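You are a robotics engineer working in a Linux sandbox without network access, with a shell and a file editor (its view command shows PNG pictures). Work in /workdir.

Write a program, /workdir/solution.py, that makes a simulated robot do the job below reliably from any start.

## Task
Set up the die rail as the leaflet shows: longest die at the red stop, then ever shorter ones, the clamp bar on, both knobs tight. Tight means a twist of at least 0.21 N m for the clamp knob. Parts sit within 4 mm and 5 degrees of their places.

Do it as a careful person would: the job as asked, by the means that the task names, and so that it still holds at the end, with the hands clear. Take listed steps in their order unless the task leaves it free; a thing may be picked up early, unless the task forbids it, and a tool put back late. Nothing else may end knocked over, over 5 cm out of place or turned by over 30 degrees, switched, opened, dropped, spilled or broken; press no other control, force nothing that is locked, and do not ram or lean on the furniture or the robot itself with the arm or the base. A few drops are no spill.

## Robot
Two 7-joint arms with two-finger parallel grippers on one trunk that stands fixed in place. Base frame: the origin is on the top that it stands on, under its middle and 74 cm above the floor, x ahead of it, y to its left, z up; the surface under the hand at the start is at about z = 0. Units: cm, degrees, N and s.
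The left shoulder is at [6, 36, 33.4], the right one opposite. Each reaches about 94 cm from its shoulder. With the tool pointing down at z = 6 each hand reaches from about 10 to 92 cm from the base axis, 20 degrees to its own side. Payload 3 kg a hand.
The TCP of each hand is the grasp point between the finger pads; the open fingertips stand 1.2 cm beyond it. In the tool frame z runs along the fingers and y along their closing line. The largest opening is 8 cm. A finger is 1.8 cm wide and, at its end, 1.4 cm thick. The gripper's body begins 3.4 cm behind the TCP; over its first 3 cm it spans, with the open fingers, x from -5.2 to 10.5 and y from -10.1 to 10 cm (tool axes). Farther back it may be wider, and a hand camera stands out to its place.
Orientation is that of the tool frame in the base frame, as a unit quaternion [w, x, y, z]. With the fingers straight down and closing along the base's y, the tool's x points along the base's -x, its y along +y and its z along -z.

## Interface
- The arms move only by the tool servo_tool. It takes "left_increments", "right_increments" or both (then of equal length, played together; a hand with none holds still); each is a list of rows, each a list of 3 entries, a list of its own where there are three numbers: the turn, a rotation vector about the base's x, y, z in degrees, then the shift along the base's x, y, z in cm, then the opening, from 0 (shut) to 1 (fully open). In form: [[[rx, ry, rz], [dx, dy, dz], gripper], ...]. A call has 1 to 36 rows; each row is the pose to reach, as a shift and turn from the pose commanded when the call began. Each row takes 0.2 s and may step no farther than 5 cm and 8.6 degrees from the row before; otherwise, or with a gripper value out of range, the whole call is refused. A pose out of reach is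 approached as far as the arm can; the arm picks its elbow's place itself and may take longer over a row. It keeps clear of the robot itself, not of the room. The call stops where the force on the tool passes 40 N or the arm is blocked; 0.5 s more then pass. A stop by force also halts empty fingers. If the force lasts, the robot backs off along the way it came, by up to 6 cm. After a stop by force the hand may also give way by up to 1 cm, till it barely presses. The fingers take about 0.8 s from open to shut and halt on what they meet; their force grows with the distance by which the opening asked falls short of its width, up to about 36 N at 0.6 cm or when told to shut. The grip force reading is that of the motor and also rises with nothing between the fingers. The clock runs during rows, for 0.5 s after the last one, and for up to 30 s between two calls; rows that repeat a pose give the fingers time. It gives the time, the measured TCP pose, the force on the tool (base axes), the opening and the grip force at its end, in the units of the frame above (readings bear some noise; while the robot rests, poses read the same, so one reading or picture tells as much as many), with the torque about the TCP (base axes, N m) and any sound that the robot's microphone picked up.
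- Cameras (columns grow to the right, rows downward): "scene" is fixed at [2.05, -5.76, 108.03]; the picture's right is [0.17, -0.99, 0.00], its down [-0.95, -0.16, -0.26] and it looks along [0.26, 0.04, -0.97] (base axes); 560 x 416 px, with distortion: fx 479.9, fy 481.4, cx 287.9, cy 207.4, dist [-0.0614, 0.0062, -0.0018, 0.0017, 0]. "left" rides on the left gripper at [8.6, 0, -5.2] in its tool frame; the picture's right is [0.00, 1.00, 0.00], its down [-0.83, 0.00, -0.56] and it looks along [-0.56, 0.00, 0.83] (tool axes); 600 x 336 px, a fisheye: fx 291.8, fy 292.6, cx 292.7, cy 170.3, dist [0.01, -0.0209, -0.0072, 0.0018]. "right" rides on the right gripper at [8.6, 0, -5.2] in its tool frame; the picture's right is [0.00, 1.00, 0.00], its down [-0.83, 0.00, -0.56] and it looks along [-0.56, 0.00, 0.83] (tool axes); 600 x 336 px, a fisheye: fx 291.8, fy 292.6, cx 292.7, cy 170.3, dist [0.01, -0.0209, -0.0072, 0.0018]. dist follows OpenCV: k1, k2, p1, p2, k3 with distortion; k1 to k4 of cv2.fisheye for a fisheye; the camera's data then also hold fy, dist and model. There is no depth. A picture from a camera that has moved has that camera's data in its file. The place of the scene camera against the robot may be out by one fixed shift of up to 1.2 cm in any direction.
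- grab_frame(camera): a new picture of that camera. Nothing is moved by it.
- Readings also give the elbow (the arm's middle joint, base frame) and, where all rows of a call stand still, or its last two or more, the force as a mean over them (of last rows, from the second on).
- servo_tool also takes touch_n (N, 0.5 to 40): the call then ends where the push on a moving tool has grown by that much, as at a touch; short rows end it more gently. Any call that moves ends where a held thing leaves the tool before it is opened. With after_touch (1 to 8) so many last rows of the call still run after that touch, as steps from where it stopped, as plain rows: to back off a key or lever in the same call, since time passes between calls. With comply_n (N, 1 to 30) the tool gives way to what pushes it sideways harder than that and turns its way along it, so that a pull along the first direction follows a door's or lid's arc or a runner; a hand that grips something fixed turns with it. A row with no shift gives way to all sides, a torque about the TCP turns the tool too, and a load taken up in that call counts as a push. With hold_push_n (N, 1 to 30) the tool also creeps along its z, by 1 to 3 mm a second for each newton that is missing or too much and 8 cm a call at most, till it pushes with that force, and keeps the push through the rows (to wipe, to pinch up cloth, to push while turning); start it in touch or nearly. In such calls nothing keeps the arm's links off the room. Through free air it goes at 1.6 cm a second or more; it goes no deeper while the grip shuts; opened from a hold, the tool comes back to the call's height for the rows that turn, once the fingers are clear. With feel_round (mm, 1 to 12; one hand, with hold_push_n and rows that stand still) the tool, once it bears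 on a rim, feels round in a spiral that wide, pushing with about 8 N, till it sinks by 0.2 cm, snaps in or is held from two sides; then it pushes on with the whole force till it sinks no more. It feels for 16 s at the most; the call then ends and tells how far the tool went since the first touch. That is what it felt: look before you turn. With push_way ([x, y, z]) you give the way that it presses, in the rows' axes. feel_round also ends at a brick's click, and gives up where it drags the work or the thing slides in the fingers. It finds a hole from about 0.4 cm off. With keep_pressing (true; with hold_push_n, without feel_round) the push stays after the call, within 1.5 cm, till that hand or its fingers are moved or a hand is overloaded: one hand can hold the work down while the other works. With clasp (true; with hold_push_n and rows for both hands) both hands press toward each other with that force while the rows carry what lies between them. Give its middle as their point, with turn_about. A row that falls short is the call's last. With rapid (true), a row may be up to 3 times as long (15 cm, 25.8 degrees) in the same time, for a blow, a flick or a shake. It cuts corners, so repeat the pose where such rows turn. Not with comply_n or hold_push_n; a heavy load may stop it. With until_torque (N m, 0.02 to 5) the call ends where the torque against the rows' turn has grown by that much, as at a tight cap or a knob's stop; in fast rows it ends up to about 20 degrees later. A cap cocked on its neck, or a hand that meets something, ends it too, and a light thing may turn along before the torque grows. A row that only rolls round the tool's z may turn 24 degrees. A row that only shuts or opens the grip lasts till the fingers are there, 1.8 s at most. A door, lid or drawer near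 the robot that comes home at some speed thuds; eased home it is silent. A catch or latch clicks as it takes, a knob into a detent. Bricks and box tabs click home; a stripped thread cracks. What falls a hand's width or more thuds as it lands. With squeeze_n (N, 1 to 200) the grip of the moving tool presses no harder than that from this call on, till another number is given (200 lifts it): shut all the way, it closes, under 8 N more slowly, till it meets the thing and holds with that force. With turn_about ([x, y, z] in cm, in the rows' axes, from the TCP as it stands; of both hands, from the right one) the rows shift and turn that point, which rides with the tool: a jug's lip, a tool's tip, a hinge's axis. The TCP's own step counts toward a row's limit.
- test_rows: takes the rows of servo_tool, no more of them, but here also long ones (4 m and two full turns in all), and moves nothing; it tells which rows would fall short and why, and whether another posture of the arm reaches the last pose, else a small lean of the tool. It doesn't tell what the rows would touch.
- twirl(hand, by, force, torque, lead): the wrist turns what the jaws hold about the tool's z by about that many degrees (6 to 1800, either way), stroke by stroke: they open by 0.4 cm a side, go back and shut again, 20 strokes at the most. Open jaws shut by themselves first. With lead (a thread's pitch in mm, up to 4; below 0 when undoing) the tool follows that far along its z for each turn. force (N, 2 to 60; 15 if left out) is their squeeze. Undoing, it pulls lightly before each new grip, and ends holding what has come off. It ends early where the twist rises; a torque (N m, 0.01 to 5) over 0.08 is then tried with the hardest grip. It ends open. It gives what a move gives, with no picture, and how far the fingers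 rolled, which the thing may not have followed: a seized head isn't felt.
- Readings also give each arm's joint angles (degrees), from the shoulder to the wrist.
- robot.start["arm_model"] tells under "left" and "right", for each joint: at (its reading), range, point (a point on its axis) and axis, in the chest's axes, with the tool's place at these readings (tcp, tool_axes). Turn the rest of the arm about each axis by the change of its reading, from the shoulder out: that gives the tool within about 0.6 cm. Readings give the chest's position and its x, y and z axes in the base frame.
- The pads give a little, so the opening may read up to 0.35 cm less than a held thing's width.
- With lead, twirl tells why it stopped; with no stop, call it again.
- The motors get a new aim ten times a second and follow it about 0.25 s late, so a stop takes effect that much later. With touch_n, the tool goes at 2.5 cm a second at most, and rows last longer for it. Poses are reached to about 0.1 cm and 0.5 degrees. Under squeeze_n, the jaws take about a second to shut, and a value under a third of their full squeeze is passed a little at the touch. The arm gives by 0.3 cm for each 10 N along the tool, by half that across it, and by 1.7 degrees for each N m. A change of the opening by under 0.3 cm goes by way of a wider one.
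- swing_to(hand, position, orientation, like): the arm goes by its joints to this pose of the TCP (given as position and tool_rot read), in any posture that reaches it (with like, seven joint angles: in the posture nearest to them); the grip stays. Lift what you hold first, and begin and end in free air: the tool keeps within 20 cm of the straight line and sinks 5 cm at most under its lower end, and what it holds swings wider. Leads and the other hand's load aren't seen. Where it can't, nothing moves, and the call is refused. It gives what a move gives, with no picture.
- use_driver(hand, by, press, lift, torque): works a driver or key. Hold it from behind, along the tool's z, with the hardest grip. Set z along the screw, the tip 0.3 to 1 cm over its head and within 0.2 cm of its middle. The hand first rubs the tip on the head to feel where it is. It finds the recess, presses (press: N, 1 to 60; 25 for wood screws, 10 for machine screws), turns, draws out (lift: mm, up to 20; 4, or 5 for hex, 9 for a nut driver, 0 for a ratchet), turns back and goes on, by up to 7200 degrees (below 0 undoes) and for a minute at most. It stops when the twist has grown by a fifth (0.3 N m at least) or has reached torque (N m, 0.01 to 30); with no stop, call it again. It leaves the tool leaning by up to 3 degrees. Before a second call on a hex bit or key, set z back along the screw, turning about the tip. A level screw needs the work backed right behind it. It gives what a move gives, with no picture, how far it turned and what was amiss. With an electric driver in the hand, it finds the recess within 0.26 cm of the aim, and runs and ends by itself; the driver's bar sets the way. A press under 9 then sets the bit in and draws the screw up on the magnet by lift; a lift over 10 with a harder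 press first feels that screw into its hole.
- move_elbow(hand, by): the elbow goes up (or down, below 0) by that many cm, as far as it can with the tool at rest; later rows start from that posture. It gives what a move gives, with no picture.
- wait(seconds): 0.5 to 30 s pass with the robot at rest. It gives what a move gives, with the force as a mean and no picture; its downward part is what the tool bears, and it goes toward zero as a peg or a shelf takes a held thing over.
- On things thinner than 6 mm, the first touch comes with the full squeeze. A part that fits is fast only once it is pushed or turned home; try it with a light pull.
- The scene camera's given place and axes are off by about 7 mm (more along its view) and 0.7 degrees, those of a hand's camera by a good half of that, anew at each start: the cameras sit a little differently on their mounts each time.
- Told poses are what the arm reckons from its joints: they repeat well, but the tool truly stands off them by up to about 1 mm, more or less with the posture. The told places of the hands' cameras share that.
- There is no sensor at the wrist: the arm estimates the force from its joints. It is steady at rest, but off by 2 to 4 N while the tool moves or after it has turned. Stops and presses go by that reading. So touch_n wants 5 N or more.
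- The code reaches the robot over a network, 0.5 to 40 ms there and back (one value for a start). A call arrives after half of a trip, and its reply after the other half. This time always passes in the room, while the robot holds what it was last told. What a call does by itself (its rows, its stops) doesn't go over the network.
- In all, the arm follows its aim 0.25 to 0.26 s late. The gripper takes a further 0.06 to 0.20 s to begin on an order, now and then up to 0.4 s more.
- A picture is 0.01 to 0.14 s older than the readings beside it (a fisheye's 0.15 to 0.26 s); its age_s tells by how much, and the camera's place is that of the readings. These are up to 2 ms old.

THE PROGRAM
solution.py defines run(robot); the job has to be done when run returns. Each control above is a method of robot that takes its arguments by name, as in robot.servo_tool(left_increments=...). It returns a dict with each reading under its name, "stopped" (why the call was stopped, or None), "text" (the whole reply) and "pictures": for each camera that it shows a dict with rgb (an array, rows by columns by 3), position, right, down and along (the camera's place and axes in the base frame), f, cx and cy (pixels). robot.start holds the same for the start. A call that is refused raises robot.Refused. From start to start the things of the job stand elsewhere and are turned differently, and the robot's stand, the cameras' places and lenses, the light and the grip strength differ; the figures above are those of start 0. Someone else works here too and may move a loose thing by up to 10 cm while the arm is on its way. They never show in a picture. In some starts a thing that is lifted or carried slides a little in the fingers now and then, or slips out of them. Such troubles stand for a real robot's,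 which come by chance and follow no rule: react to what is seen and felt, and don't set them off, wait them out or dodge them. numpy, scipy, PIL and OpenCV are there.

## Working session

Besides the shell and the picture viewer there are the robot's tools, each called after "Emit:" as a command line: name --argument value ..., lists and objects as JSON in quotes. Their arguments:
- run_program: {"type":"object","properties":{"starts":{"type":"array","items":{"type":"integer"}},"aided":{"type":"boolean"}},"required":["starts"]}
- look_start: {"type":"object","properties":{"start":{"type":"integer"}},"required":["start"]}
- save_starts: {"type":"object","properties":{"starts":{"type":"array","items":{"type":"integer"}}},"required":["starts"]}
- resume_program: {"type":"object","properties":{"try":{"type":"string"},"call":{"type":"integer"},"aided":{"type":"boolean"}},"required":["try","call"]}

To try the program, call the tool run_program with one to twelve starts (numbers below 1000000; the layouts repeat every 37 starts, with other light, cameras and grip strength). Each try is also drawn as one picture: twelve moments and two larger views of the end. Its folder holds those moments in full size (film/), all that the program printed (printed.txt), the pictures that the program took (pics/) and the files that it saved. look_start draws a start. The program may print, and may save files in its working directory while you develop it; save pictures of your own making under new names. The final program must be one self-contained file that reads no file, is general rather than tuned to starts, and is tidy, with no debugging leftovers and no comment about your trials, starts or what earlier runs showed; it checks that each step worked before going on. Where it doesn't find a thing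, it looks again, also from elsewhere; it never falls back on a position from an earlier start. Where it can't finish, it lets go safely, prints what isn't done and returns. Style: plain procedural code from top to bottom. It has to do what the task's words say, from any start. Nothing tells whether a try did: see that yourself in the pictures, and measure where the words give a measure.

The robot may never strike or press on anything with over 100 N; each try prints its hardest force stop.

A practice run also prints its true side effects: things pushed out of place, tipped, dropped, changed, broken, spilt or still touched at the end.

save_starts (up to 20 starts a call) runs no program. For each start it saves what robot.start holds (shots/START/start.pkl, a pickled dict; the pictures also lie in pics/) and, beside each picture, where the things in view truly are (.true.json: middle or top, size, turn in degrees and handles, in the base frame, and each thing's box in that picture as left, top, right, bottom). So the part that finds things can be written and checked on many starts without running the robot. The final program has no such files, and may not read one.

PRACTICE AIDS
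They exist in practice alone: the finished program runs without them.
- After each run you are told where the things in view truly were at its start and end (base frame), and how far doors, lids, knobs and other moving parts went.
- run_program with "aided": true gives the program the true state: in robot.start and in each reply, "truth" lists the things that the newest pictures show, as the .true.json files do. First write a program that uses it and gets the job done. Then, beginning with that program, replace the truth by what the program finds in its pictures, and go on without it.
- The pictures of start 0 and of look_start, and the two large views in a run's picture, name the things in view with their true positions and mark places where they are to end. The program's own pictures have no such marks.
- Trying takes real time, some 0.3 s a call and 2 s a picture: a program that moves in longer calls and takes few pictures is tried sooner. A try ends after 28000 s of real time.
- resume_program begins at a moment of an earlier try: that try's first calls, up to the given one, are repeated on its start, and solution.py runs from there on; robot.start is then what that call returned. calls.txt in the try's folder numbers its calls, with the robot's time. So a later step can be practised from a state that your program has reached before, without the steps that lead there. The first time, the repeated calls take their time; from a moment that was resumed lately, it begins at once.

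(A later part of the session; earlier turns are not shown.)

```bash
cd /workdir && cat src/p3_see.py src/p4_find.py
```

```text
# ---------------------------------------------------------------- pictures

CAMERA = shift(8.6, 0, -5.2) @ turn("y", -34)


def camera_pose(view):
    return view["told"] @ nudge(state["mount"][view["hand"]])


def project(view, points, camera=None):
    """Pixels of points in a fisheye picture."""
    camera = camera_pose(view) if camera is None else camera
    local = (np.asarray(points) - camera[:3, 3]) @ camera[:3, :3]
    radius = np.hypot(local[..., 0], local[..., 1]) + 1e-12
    angle = np.arctan2(radius, local[..., 2])
    bent = angle * np.polyval(view["lens"], np.minimum(angle ** 2, 1.6))
    return local[..., :2] * (bent / radius)[..., None] * view["focal"] + view["middle"]


def pixel_rays(view):
    """The direction of each pixel in the base frame, and its angle from the camera's axis."""
    rows, columns = view["rgb"].shape[:2]
    flat = (np.stack(np.meshgrid(np.arange(columns), np.arange(rows)), -1) - view["middle"]) / view["focal"]
    bent = norm(flat, axis=2) + 1e-9
    table = np.linspace(0, 1.4, 200)
    angle = np.interp(bent, table * np.polyval(view["lens"], table ** 2), table)
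    rays = np.dstack([flat * (np.sin(angle) / bent)[..., None], np.cos(angle)])
    return rays @ camera_pose(view)[:3, :3].T, angle


def pieces(box_list, longest=4.0):
    """Corners of boxes, cut so short that a fisheye hardly bends them."""
    cut = []
    for low, high in np.asarray(box_list, float):
        axes = [np.linspace(a, b, max(1, round((b - a) / longest - 0.3)) + 1) for a, b in zip(low, high)]
        for spans in itertools.product(*[list(zip(axis, axis[1:])) for axis in axes]):
            cut.append(np.where(CORNERS, np.array(spans)[:, 1], np.array(spans)[:, 0]))
    return np.array(cut)


def paint(mask, pixels):
    for part in np.round(pixels * 16).astype(np.int32):
        cv2.fillConvexPoly(mask, cv2.convexHull(part), 1, shift=4)
    return mask


def grown(mask, pixels):
    disc = cv2.getStructuringElement(cv2.MORPH_ELLIPSE, (2 * abs(pixels) + 1,) * 2)
    return (cv2.dilate if pixels > 0 else cv2.erode)(mask.astype(np.uint8), disc) > 0


def outline(view, corners):
    """The pixels that convex pieces cover."""
    camera = camera_pose(view)
    ahead = ((corners - camera[:3, 3]) @ camera[:3, 2] > 0).all(1)
    return paint(np.zeros(view["rgb"].shape[:2], np.uint8), project(view, corners[ahead])) > 0


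def silhouette(view, things):
    mask = np.zeros(view["rgb"].shape[:2], bool)
    for thing in things:
        mask |= outline(view, carry(thing["pose"], pieces(boxes(thing))))
    return mask


def read_picture(hand, picture):
    """A picture with its camera and, per pixel, what its colour says and whether the robot is in the way."""
    axes = np.array([picture["right"], picture["down"], picture["along"]]).T
    view = {"hand": hand, "rgb": picture["rgb"], "tool": pose_of(hand),
            "told": frame(Rotation.from_matrix(axes).as_matrix(), picture["position"]),
            "focal": np.array([picture["f"], picture["fy"]]), "middle": np.array([picture["cx"], picture["cy"]]),
            "lens": np.append(np.asarray(picture["dist"])[::-1], 1)}
    rays, angle = pixel_rays(view)
    eye = camera_pose(view)[:3, 3]
    hidden = outline(view, pieces(ROBOT_BOXES, 8))
    for arm, balls in ((hand, LOWER_BALLS), (OTHER[hand], np.arange(len(BALLS)))):
        for middle, radius in zip(ball_places(arm, joints_of(arm))[balls] - eye, BALL_RADIUS[balls] + 0.6):
            hidden |= rays @ middle > np.sqrt(max(middle @ middle - radius ** 2, 1))
    finger = pieces(FINGER_BOXES) + (0, opening_of(hand) / 2, 0)
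    own = np.concatenate([finger, finger * (1, -1, 1), pieces([((-2, -10, -4.5), (2, 10, -3.3))], 2)])
    own = outline(view, carry(view["tool"], own))
    view["open"] = ~hidden & ~grown(own, 4 if state["rail"] else 14) & (angle < 1.0)

    rgb = view["rgb"].astype(np.float32)
    red, green, blue = np.moveaxis(cv2.GaussianBlur(rgb, (0, 0), 0.7), 2, 0)
    blueness = (blue - red) / (blue + red + 6)
    usable = view["open"] & (rays[..., 2] < -0.2) & (red + green + blue > 60)
    level = np.percentile(blueness[usable], 80) if usable.sum() > 500 else 0.2
    table = usable & (np.abs(blueness - level) < 0.06)
    if table.any():
        level = np.median(blueness[table])
    light = red + green + blue
    view["solid"] = np.clip((level - blueness - 0.05) / 0.06, 0, 1)
    view["light"] = light / (np.median(light[table]) if table.any() else 250)
    plain = (view["open"] * (1 - view["solid"])).astype(np.float32)
    nearby = cv2.blur(plain * light, (61, 61)) / (cv2.blur(plain, (61, 61)) + 1e-3)
    view["bare"] = plain * np.clip((light / (nearby + 1) - 0.75) / 0.2, 0, 1)
    tones = cv2.GaussianBlur(np.log(rgb + 25), (0, 0), 0.7) @ ((0.33, -0.8), (0.33, 0), (0.33, 0.8))
    down, right = np.gradient(tones, axis=(0, 1))
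    power = (right ** 2 + down ** 2).sum(2) + 0.025 ** 2
    grain = np.dstack([(right ** 2 - down ** 2).sum(2) / power, 2 * (right * down).sum(2) / power])
    view["grain"] = np.round(100 * grain).astype(np.int8)
    view["soft grain"] = cv2.GaussianBlur(grain * view["open"][..., None], (0, 0), 1.2).astype(np.float16)
    view["red"] = np.clip(((red - green) / (red + green + 12) - 0.2) / 0.15, 0, 1)
    view["yellow"] = np.clip(((green - blue) / (green + blue + 12) - 0.14) / 0.1, 0, 1)
    return view


def take_view(hand):
    order("wait", seconds=0.5)
    order("grab_frame", camera=hand)
    return read_picture(hand, state["now"]["pictures"][hand])


def sample(view, image, points):
    """Values of an image at the pixels of points; not a number where they are not seen."""
    pixels = np.round(project(view, points)).astype(int)
    rows, columns = np.clip(pixels[..., 1], 0, len(image) - 1), np.clip(pixels[..., 0], 0, image.shape[1] - 1)
    seen = (rows == pixels[..., 1]) & (columns == pixels[..., 0]) & view["open"][rows, columns]
    return np.where(seen, image[rows, columns], np.nan)


def between_pixels(image, pixels):
    """The channels of an image at fractional pixels."""
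    return np.stack([map_coordinates(channel, np.moveaxis(pixels[..., ::-1], -1, 0), float, order=1, mode="nearest")
                     for channel in np.moveaxis(image, 2, 0)], -1)


# ---------------------------------------------------------------- fitting edges

DIE_PROFILE = [(0.55, 0), (0.64, 0.25), (0.64, 1.2), (1.5, 1.2), (1.5, 2), (0.8, 2), (0.8, 5.2), (0.5, 5.2)]


def ring(radius, z, count, x=0.0, y=0.0):
    points = np.array([(x + radius * np.cos(a), y + radius * np.sin(a), z)
                       for a in np.linspace(0, 2 * np.pi, count + 1)])
    return list(zip(points, points[1:]))


def box_edges(box):
    corners = np.where(CORNERS, box[1], box[0])
    return [(corners[i], corners[j]) for i, j in itertools.combinations(range(8), 2) if i ^ j in (1, 2, 4)]


def edges(thing):
    """The sharp edges of a thing in its own frame, as pairs of ends."""
    kind, parts = thing["kind"], boxes(thing)
    if kind == "die":
        half = thing["length"] / 2
        profile = DIE_PROFILE + [(0, 4.72)] + [(-y, z) for y, z in DIE_PROFILE[::-1]]
        lines = [((-half, y, z), (half, y, z)) for y, z in profile if z != 0.25]
        lines += [((x, *a), (x, *b)) for a, b in zip(profile, profile[1:] + profile[:1]) for x in (-half, half)]
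    elif kind == "rail":
        lines = [line for box in parts[2:5] for line in box_edges(box)]
        lines += [line for line in box_edges(((-4.45, -19, 0), (2.24, 19, RAIL_TOP))) if line[1][2] > 0]
        lines += [((x, -12.5, RAIL_TOP), (x, 12.5, RAIL_TOP)) for x in (-0.65, 0.65)]
    elif kind == "bar":
        lines = box_edges(parts[0]) + ring(0.45, 1, 10, y=STUD_Y) + ring(0.45, 1, 10, y=-STUD_Y)
    elif kind == "knob":
        lines = ring(KNOB_CAP, KNOB_HEIGHT + 0.02, 36) + ring(KNOB_BOSS, 0.06, 36)
    else:
        lines = [line for box in parts[:2] for line in box_edges(box) if line[1][2] > 0]
    return np.array(lines, float)


def sight_boxes(thing):
    """Boxes that lie within a thing, to tell what it hides."""
    parts = boxes(thing)
    if thing["kind"] == "die":
        half = thing["length"] / 2
        parts[0, :, 1], parts[2, 1, 2] = (-0.55, 0.55), 4.72
        walls = [((-half, y - 0.15, 4), (half, y + 0.15, DIE_HEIGHT)) for y in (-0.65, 0.65)]
        parts = np.concatenate([parts, walls, [((-half, -0.64, 0.25), (half, 0.64, 1.3))]])
    return parts


def hidden_by(thing, points, eye, margin):
    """Which points lie behind a thing, seen from the eye."""
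    back = inv(thing["pose"])
    points, eye = carry(back, points), carry(back, eye)
    hidden = np.zeros(len(points), bool)
    towards = eye - points + 1e-9
    for low, high in sight_boxes(thing):
        first, second = (low - margin - points) / towards, (high + margin - points) / towards
        enter, emerge = np.minimum(first, second).max(1), np.maximum(first, second).min(1)
        hidden |= (enter < emerge) & (emerge > 0) & (enter < 1)
    return hidden


def edge_points(thing, index, share):
    lines = edges(thing)[index]
    return lines[:, 0] + share[:, None] * (lines[:, 1] - lines[:, 0])


def visible_edges(view, thing, others, farthest):
    """Points on the edges of a thing that a picture shows: the edge, the share along it, pixel and direction."""
    lines = edges(thing)
    eye = camera_pose(view)[:3, 3]
    spacing = np.clip(norm(thing["pose"][:3, 3] - eye) / 100, 0.1, 0.4)
    counts = np.maximum(1, norm(lines[:, 1] - lines[:, 0], axis=1) / spacing).astype(int)
    index = np.repeat(np.arange(len(lines)), counts)
    share = np.concatenate([(np.arange(count) + 0.5) / count for count in counts])
    points = carry(thing["pose"], edge_points(thing, index, share))
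    along = (lines[index, 1] - lines[index, 0]) @ thing["pose"][:3, :3].T
    pixels = project(view, points)
    tangent = project(view, points + 0.01 * along / norm(along, axis=1)[:, None]) - pixels
    keep = ~hidden_by(thing, points, eye, -0.02) & (norm(points - eye, axis=1) < farthest)
    keep &= ~np.isnan(sample(view, view["solid"], points)) & (norm(tangent, axis=1) > 0.02)
    for other in others:
        keep &= ~hidden_by(other, points, eye, 0.1)
    tangent /= norm(tangent, axis=1)[:, None]
    kept = np.flatnonzero(keep)
    pairs = kept[cKDTree(pixels[kept]).query_pairs(2.5, output_type="ndarray")]
    crowded = (index[pairs[:, 0]] != index[pairs[:, 1]]) & (np.abs((tangent[pairs].prod(1)).sum(1)) > 0.95)
    keep[pairs[crowded & (norm(np.diff(points[pairs], axis=1)[:, 0], axis=1) > 1.3 * spacing)]] = False
    return index[keep], share[keep], pixels[keep], tangent[keep]


def agreement(views, thing, others):
    """How well the pictures show the edges of a thing: 1 if they have them all, about 0 by chance."""
    found = [np.zeros(0)]
    for view in views:
        _, _, pixels, tangent = visible_edges(view, thing, others, 60)
        straight, slanting = between_pixels(view["grain"], pixels).T / 100
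        found.append(straight * (tangent[:, 1] ** 2 - tangent[:, 0] ** 2) - 2 * slanting * tangent.prod(1))
    found = np.concatenate(found)
    return found.sum() / max(len(found), 40)


def best_offsets(views, trials, offsets, others, bias=0.0):
    """Trial things, each at the offset where its edges lie best on those of the pictures; the best first.

    A bias favours earlier trials and smaller offsets.
    """
    found = []
    for rank, thing in enumerate(trials):
        total, count = np.zeros(len(offsets)), 0
        for view in views:
            index, share, _, tangent = (part[::2] for part in visible_edges(view, thing, others, 60))
            pixels = project(view, carry(thing["pose"], edge_points(thing, index, share)) + offsets[:, None])
            columns, rows = np.clip(np.round(pixels).astype(int), 0, np.array(view["open"].shape[::-1]) - 1).T
            wanted = np.stack([tangent[:, 1] ** 2 - tangent[:, 0] ** 2, -2 * tangent.prod(1)], 1)
            total += np.einsum("poi,pi->o", view["soft grain"][rows, columns], wanted)
            count += len(index)
        scores = total / max(count, 20) - bias * (rank / 4 + norm(offsets, axis=1))
        found.append((scores.max(), {**thing, "pose": shift(*offsets[scores.argmax()]) @ thing["pose"]}))
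    return [thing for _, thing in sorted(found, key=lambda option: -option[0])]


def lattice(*axes):
    return np.array(list(itertools.product(*axes)), float)


def match_edges(view, thing, others, search, farthest):
    """For points on the visible edges of a thing: where the picture shows the edge, and its normal."""
    index, share, pixels, tangent = visible_edges(view, thing, others, farthest)
    normal = tangent[:, ::-1] * (1, -1)
    steps = np.arange(-search - 1.5, search + 1.6, 0.5)
    spots = pixels[:, None, None] + steps[:, None, None] * normal[:, None, None]
    spots = spots + np.array([-1, 0, 1])[:, None] * tangent[:, None, None]
    rgb = between_pixels(view["rgb"], spots).mean(2)
    slope = 2 * gaussian_filter1d(rgb @ ((0.5, -1.2), (0.5, 0), (0.5, 1.2)), 1.3, axis=1, order=1)
    strength = norm(slope, axis=2)
    peak = (strength > np.roll(strength, 1, 1)) & (strength >= np.roll(strength, -1, 1)) & (strength > 3.5)
    merit = np.where(peak & (np.abs(steps) <= search), np.sqrt(strength) * np.exp(-(steps / search) ** 2), 0)
    best = np.clip(merit.argmax(1), 1, len(steps) - 2)
    before, top, after = (strength[np.arange(len(best)), best + i] for i in (-1, 0, 1))
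    offset = steps[best] + 0.25 * (before - after) / (before - 2 * top + after - 1e-9)
    found = merit.max(1, initial=0) > 0
    return index[found], share[found], (pixels + offset[:, None] * normal)[found], normal[found], len(found)


def solve(misses, start, spread, scale):
    """Robust least squares with a prior; misses() gives pixel errors for the values."""
    values = start.copy()
    errors = misses(values)
    slopes = np.stack([(misses(values + 1e-3 * unit) - errors) / 1e-3 for unit in np.eye(len(values))], 1)
    for _ in range(5):
        now = errors + slopes @ (values - start)
        weights = 1 / (1 + (now / scale) ** 2)
        normal = slopes.T @ (weights[:, None] * slopes) + np.diag(2 / spread ** 2)
        values = values - np.linalg.solve(normal, slopes.T @ (weights * now) + 2 * values / spread ** 2)
    return values


def fit_edges(views, thing, moved, spread, searches=(6, 4, 3, 2, 2), others=(), farthest=60):
    """Fit moved(thing, values) to the pictures; returns it and the share of its edges that were met."""
    if not views:
        return thing, 0
    spread = np.array(spread, float)
    values = np.zeros(len(spread))
    for search in searches:
        matches = [(view, match_edges(view, moved(thing, values), others, search, farthest)) for view in views]

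        def misses(values):
            trial = moved(thing, values)
            return np.concatenate([
                ((project(view, carry(trial["pose"], edge_points(trial, index, share))) - pixels) * normal).sum(1)
                for view, (index, share, pixels, normal, _) in matches])
< truncated lines 302-353 >
...ues), values[3:].reshape(2, 6), medians


# ---------------------------------------------------------------- finding things by their silhouettes

GRID = np.stack(np.meshgrid(np.arange(0, 80, 0.5), np.arange(-90, 90, 0.5), [0], indexing="ij"), -1)[:, :, 0]
RESTS = {"die": {"foot": np.eye(4), "side": turn("x", 102.3), "end": turn("y", 90)},
         "knob": {tilt: turn("y", tilt) for tilt in (0, 15, 60, 90, 105, 180)},
         "bar": {"foot": np.eye(4)}}


def votes(views, images, height):
    """For each spot of the table, at a height: the mean of the images there, and how many show it."""
    seen = np.array([sample(view, image, GRID + (0, 0, height)) for view, image in zip(views, images)])
    count = (~np.isnan(seen)).sum(0)
    return (np.nansum(seen, 0) / np.maximum(count, 1)).astype(np.float32), count


def peaks(score, least, apart, most):
    """The best spots of a map over the table."""
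    score, found = score.copy(), []
    while len(found) < most and score.max() > least:
        found.append(GRID.reshape(-1, 3)[score.argmax()])
        score[norm(GRID - found[-1], axis=2) < apart] = -np.inf
    return found


def gains(views, images, corners):
    """For many trial shapes: the sum of the images within their silhouettes."""
    total = np.zeros(len(corners))
    for view, image in zip(views, images):
        pixels = project(view, corners)
        low = np.maximum(np.floor(pixels.min((0, 1, 2))).astype(int) - 1, 0)
        high = np.ceil(pixels.max((0, 1, 2))).astype(int) + 2
        patch = image[low[1]:max(high[1], 0), low[0]:max(high[0], 0)].astype(np.float32)
        if not patch.any():
            continue
        zoom = 2 if patch.size < 12000 else 1
        patch = cv2.resize(patch, None, fx=zoom, fy=zoom) / zoom ** 2
        for i, trial in enumerate((pixels - low + 0.5) * zoom - 0.5):
            mask = paint(np.zeros(patch.shape, np.uint8), trial)
            total[i] += cv2.mean(patch, mask)[0] * cv2.countNonZero(mask)
    return total


def climb(views, images, build, starts, spread, tops=1, rounds=12):
    """Search for the values for which build(values) covers most of the images; returns it and that gain."""
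    starts = np.array(starts, float)
    first = build(starts[0])
    long_parts = None if first["kind"] in ("die", "knob") else pieces(boxes(first)[:4], 9)

    def scores(trials):
        things = [build(values) for values in trials]
        return gains(views, images, np.array([
            carry(thing["pose"], box_corners(thing) if long_parts is None else long_parts) for thing in things]))

    results = []
    for values in starts[np.argsort(-scores(starts))[:tops]]:
        for size in np.geomspace(1, 0.08, rounds):
            steps = state["random"].normal(0, size, (7, len(values))) * spread
            trials = np.vstack([values, values + steps, values - steps])
            score = scores(trials)
            values = trials[score.argmax()]
        results.append((score.max(), values))
    gain, values = max(results, key=lambda result: result[0])
    return build(values), gain


def filled(views, images, thing):
    """The mean of the images within the silhouette of a thing."""
    values = np.concatenate([image[silhouette(view, [thing]) & view["open"]] for view, image in zip(views, images)])
    return values.mean() if len(values) > 30 else -1


def standing(kind, values, height=0.0):
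    return {"kind": kind, "pose": shift(*values[:2], height) @ turn("z", values[2])}


def resting(thing, rotation, x, y, floor=0.0):
    """A thing, turned so, with its middle over x and y and its lowest corner on a floor."""
    turned = {**thing, "pose": rotation}
    middle = centre(turned)
    return {**thing, "pose": shift(x - middle[0], y - middle[1], floor - lowest(turned)) @ rotation}


def resting_die(rest, values, floor=0.0):
    """A die in one of its ways to rest, from x, y, its turn and its length."""
    die = {"kind": "die", "length": float(np.clip(values[3], 1.3, 7.3))}
    return resting(die, turn("z", values[2]) @ RESTS["die"][rest], *values[:2], floor)


def slotted_die(host, values):
    """A die in the slot of the rail or of a holder, from its place along it and its length."""
    height = SEAT_Z if host["kind"] == "rail" else 1.0
    return {"kind": "die", "length": float(np.clip(values[1], 1.3, 7.3)), "slot": True,
            "pose": host["pose"] @ shift(0, np.clip(values[0], -12, 12), height) @ turn("z", 90)}


def find_table(views):
    """For each spot of the grid: how far it lies within the table top."""
    solid, count = votes(views, [view["solid"] for view in views], 0)
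    blue = grown(grown((solid < 0.3) & (count > 0), -2), 2)
    hull = cv2.convexHull(np.argwhere(blue)[:, ::-1].astype(np.int32))
    top = cv2.fillConvexPoly(np.zeros(blue.shape, np.uint8), hull, 1)
    return 0.5 * cv2.distanceTransform(np.pad(top, 1), cv2.DIST_L2, 5)[1:-1, 1:-1]


def on_table(points, margin):
    cells = np.clip(np.round((points[..., :2] - GRID[0, 0, :2]) / 0.5).astype(int), 0, np.array(GRID.shape[:2]) - 1)
    return state["table"][cells[..., 0], cells[..., 1]] > margin


def unexplained(view, things):
    """The pixels whose rays end on the table and meet none of the things."""
    rays, _ = pixel_rays(view)
    eye = camera_pose(view)[:3, 3]
    ground = eye[:2] - rays[..., :2] * eye[2] / np.minimum(rays[..., 2:], -1e-3)
    free = view["open"] & on_table(ground, 1.2) & ~grown(silhouette(view, things), 1)
    for thing in things:
        if thing["kind"] == "leaflet":
            prop = pieces([((x, -22, 0), (21, 22, z)) for x, z in ((0.5, 0.8), (4, 7), (11, 26))], 9)
            prop = carry(thing["pose"] @ turn("y", -LEAFLET_LEAN), prop)
            free &= ~outline(view, prop) & ~grown(silhouette(view, [thing]), 5)
    return free


def find_rail(views):
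    images = [np.where(view["open"], 2 * view["solid"] * (1 - view["yellow"]) - 1, 0) for view in views]
    red, _ = votes(views, [view["red"] for view in views], STOP_TOP - 0.2)
    best = (None, 0)
    for spot in peaks(cv2.blur(red, (3, 3)), 0.25, 3, 5):
        starts = [(*(spot[:2] - spin(2, angle)[:2, :2] @ (0.7, 13.5)), angle) for angle in range(-40, 41, 8)]
        found = climb(views, images, lambda values: standing("rail", values), starts, (0.5, 0.7, 3), rounds=8)
        stop = carry(found[0]["pose"], (0.7, 13.5, 0))
        if found[1] > best[1] and norm(stop - spot) < 2 and filled(views, images, found[0]) > 0.6:
            best = found
    return best[0]


def find_leaflet(views, known):
    def build(values):
        leaflet = standing("leaflet", values)
        return {**leaflet, "pose": leaflet["pose"] @ turn("y", LEAFLET_LEAN)}

    images = [np.where(view["open"] & ~silhouette(view, known),
                       np.where(view["light"] > 1.1, view["solid"], 0.3 * view["solid"]) * 2 - 1, 0) for view in views]
    starts = [(x, y, 0) for x in range(44, 66, 5) for y in range(-45, 46, 9)]
    leaflet, _ = climb(views, images, build, starts, (2, 3, 6), rounds=16)
    return [leaflet] if filled(views, images, leaflet) > 0.2 else []


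def find_bar(views, known):
    """The bar, flat on the table as a rule; after a setback it may lie on other things, and askew."""
    def moved(thing, values):
        return {**thing, "pose": thing["pose"] @ nudge(values)}

    mirrors = [thing for thing in known if thing["kind"] in ("die", "leaflet")]
    images = [view["open"] * np.where(silhouette(view, mirrors), 0.3, 1) * (2 * view["yellow"] - 1) for view in views]
    options = []
    for height in (0, 1.5, 3, 4.5, 5.6, SEAT_Z + DIE_HEIGHT) if state["setbacks"] else (0,):
        yellow, count = votes(views, images, height + BAR_THICKNESS)
        _, labels, sizes, _ = cv2.connectedComponentsWithStats(((yellow > 0.1) & (count > 0)).astype(np.uint8))
        if len(sizes) > 1 and sizes[1:, 4].max() > 60:
            spots = GRID[labels == 1 + sizes[1:, 4].argmax()][:, :2]
            start = (*spots.mean(0), heading(np.linalg.eigh(np.cov(spots.T))[1][:, 0]))
            options.append(climb(views, images, lambda values: standing("bar", values, height), [start], (0.4, 1.5, 1)))
    if not options:
        return []
    bar, gain = max(options, key=lambda option: option[1])
    if state["setbacks"]:
        askew, more = climb(views, images, lambda values: moved(bar, values), [np.zeros(6)],
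                            (0.4, 1, 0.6, 3, 15, 1), rounds=25)
        askew, _ = fit_edges(views, askew, moved, (0.5, 0.5, 0.5, 2, 10, 1), (4, 3, 2, 2), known)
        if lowest(bar) > 0.1 or (more > 1.03 * gain and centre(askew)[2] > 0.9):
            bar = askew
    return [bar] if filled(views, images, bar) > 0.3 else []


def find_upright_knobs(views, known):
    free = [view["open"] & ~grown(silhouette(view, known), 1) for view in views]
    red, _ = votes(views, [np.where(mask, view["red"], np.nan) for view, mask in zip(views, free)], KNOB_HEIGHT)
    knobs = [fit_edges(views, standing("knob", (*spot[:2], 0)), slid, (1, 1, 0.01), (3, 2, 2), known)[0]
             for spot in peaks(cv2.blur(red, (3, 3)), 0.45, 2.5, 3)]
    return [knob for knob in knobs if agreement(nearest_views(views, centre(knob), 4), knob, known) > 0.4]


def find_holders(views, known):
    holders = []
    while len(holders) < 3:
        images = [np.where(unexplained(view, known + holders),
                           np.where(view["light"] < 0.8, 2 * view["solid"], 1.3 * view["solid"]) - 1, np.nan)
                  for view in views]
        dark, _ = votes(views, images, 2)
        images = [np.nan_to_num(image) for image in images]
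        spots = peaks(cv2.blur(dark, (9, 9)), 0.2, 6, 3)
        starts = [(*(spot[:2] + spin(2, angle)[:2, 1] * along), angle)
                  for spot in spots for angle in range(-90, 90, 12) for along in (-6, 0, 6)]
        if not starts:
            break
        holder, _ = climb(views, images, lambda values: standing("holder", values), starts, (1, 2, 5), 2, 14)
        if filled(views, images, holder) < 0.45:
            break
        holders.append(fit_edges(views, holder, slid, (0.3, 0.3, 1), (2, 2), known)[0])
    return holders


def die_evidence(view, known):
    """Per pixel: how much better a die explains it than what is known so far."""
    image = np.where(unexplained(view, known), 1.3 * view["solid"] - 0.3, 0)
    rest = grown(silhouette(view, [thing for thing in known if thing["kind"] != "holder"]), 1)
    for holder in [thing for thing in known if thing["kind"] == "holder"]:
        mask = grown(silhouette(view, [holder]), -1) & view["open"] & ~rest
        if mask.sum() > 100:
            lighter = view["light"] / np.percentile(view["light"][mask], 55)
            image[mask] = np.clip((lighter[mask] - 1.3) * 2.5, -0.2, 1)
    return image - 0.5 * view["bare"] - 0.5 * cv2.erode(view["bare"], np.ones((3, 3)))


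def nearest_views(views, point, count):
    seeing = [view for view in views if not np.isnan(sample(view, view["solid"], point))]
    return sorted(seeing, key=lambda view: norm(camera_pose(view)[:3, 3] - point))[:count]


def likely_spots(views, images, least, most):
    """The spots of the table above which most of the images show something."""
    maps = [votes(views, images, height) for height in (0.8, 1.7, 3, 4.4, 5.6)]
    score = np.max([cv2.blur(mean * count, (2, 2)) for mean, count in maps], 0)
    return peaks(np.where(state["table"] > 0, score, 0), least, 3.5, most)


def find_dies(views, known, most):
    """Dies on the table and in slots, the plainest first; their lengths are as measured."""
    dies, searched = [], {}
    while len(dies) < most:
        for view in views:
            view["evidence"] = die_evidence(view, known + dies)
        for spot in likely_spots(views, [view["evidence"] for view in views], 1.2, most + 3 - len(dies)):
            if not any(norm(spot - old) < 2 for old in searched):
                searched[tuple(spot)] = die_at(nearest_views(views, spot + (0, 0, 3), 7), spot, known + dies)
        options = [found for found in searched.values() if found]
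        if not options:
            break
        dies.append(max(options, key=lambda found: found[1])[0])
        searched = {spot: found for spot, found in searched.items() if norm(spot - centre(dies[-1])) > 9}
    for die in dies:
        others = around(die, known + dies)
        die.update(fit_die_edges(nearest_views(views, centre(die), 6), die, others, (3, 2, 2, 2)))
    return dies


def around(thing, things):
    """The others that stand near enough to hide some of a thing."""
    return [other for other in things
            if other is not thing and box_gaps(centre(thing), obstacles([other], [])).min() < 12]


def fit_die_edges(views, die, others, searches=(3, 2, 2)):
    return fit_edges(views, die, slid, (0.3, 0.3, 0.3 if "slot" in die else 10, 0.3), searches, others)[0]


def die_at(views, spot, known):
    """The die that best explains the pictures about a spot, and how well; None if there is none."""
    if len(views) < 2:
        return None
    weights = [min(norm(camera_pose(view)[:3, 3] - spot) / 40, 1) ** 2 for view in views]
    images = [view["evidence"] * weight for view, weight in zip(views, weights)]
    options = []
    for rest, sizes in itertools.product(RESTS["die"], ((1.6, 2.2, 3), (4, 5.5, 7))):
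        starts = [(*(spot[:2] + spin(2, angle)[:2, :2] @ off), angle, length)
                  for length in sizes for off in ((0, 0), (0, 1), (0, -1), (length / 4, 0), (-length / 4, 0))
                  for angle in range(0, 180 if rest == "foot" else 360, 30)]
        options.append(climb(views, images, lambda values: resting_die(rest, values), starts, (0.7, 0.7, 14, 0.6)))
    solid = obstacles(known)
    options = [(die, gain) for die, gain in options
               if cloud_gap(carry(die["pose"], box_surface(boxes(die), 1)), solid) > -0.4]
    for host in [thing for thing in known if thing["kind"] in ("holder", "rail")]:
        across, along, _ = carry(inv(host["pose"]), spot)
        if abs(across) < 3 and abs(along) < 14:
            starts = [(along + off, length) for off in range(-3, 4) for length in DIE_LENGTHS]
            options.append(climb(views, images, lambda values: slotted_die(host, values), starts, (0.5, 0.5), 2))
    least = max([150] + [0.6 * gain for _, gain in options])
    best = (0, None)
    for rough in [die for die, gain in options if gain > least]:
        others = around(rough, known)
        turns = range(0, 180, 20) if upright(rough) and rough["length"] < 4.5 else (0, 12, -12, 180)
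        for angle in [0] if "slot" in rough else turns:
            die = fit_die_edges(views[:5], slid(rough, (0, 0, angle)), others)
            edged = agreement(views[:5], die, others)
            gain = gains(views, images, carry(die["pose"], box_corners(die))[None])[0]
            if edged > 0.25 and gain > least:
                best = max(best, (edged ** 2 * np.sqrt(gain), die), key=lambda option: option[0])
    return best[::-1] if best[1] else None
```

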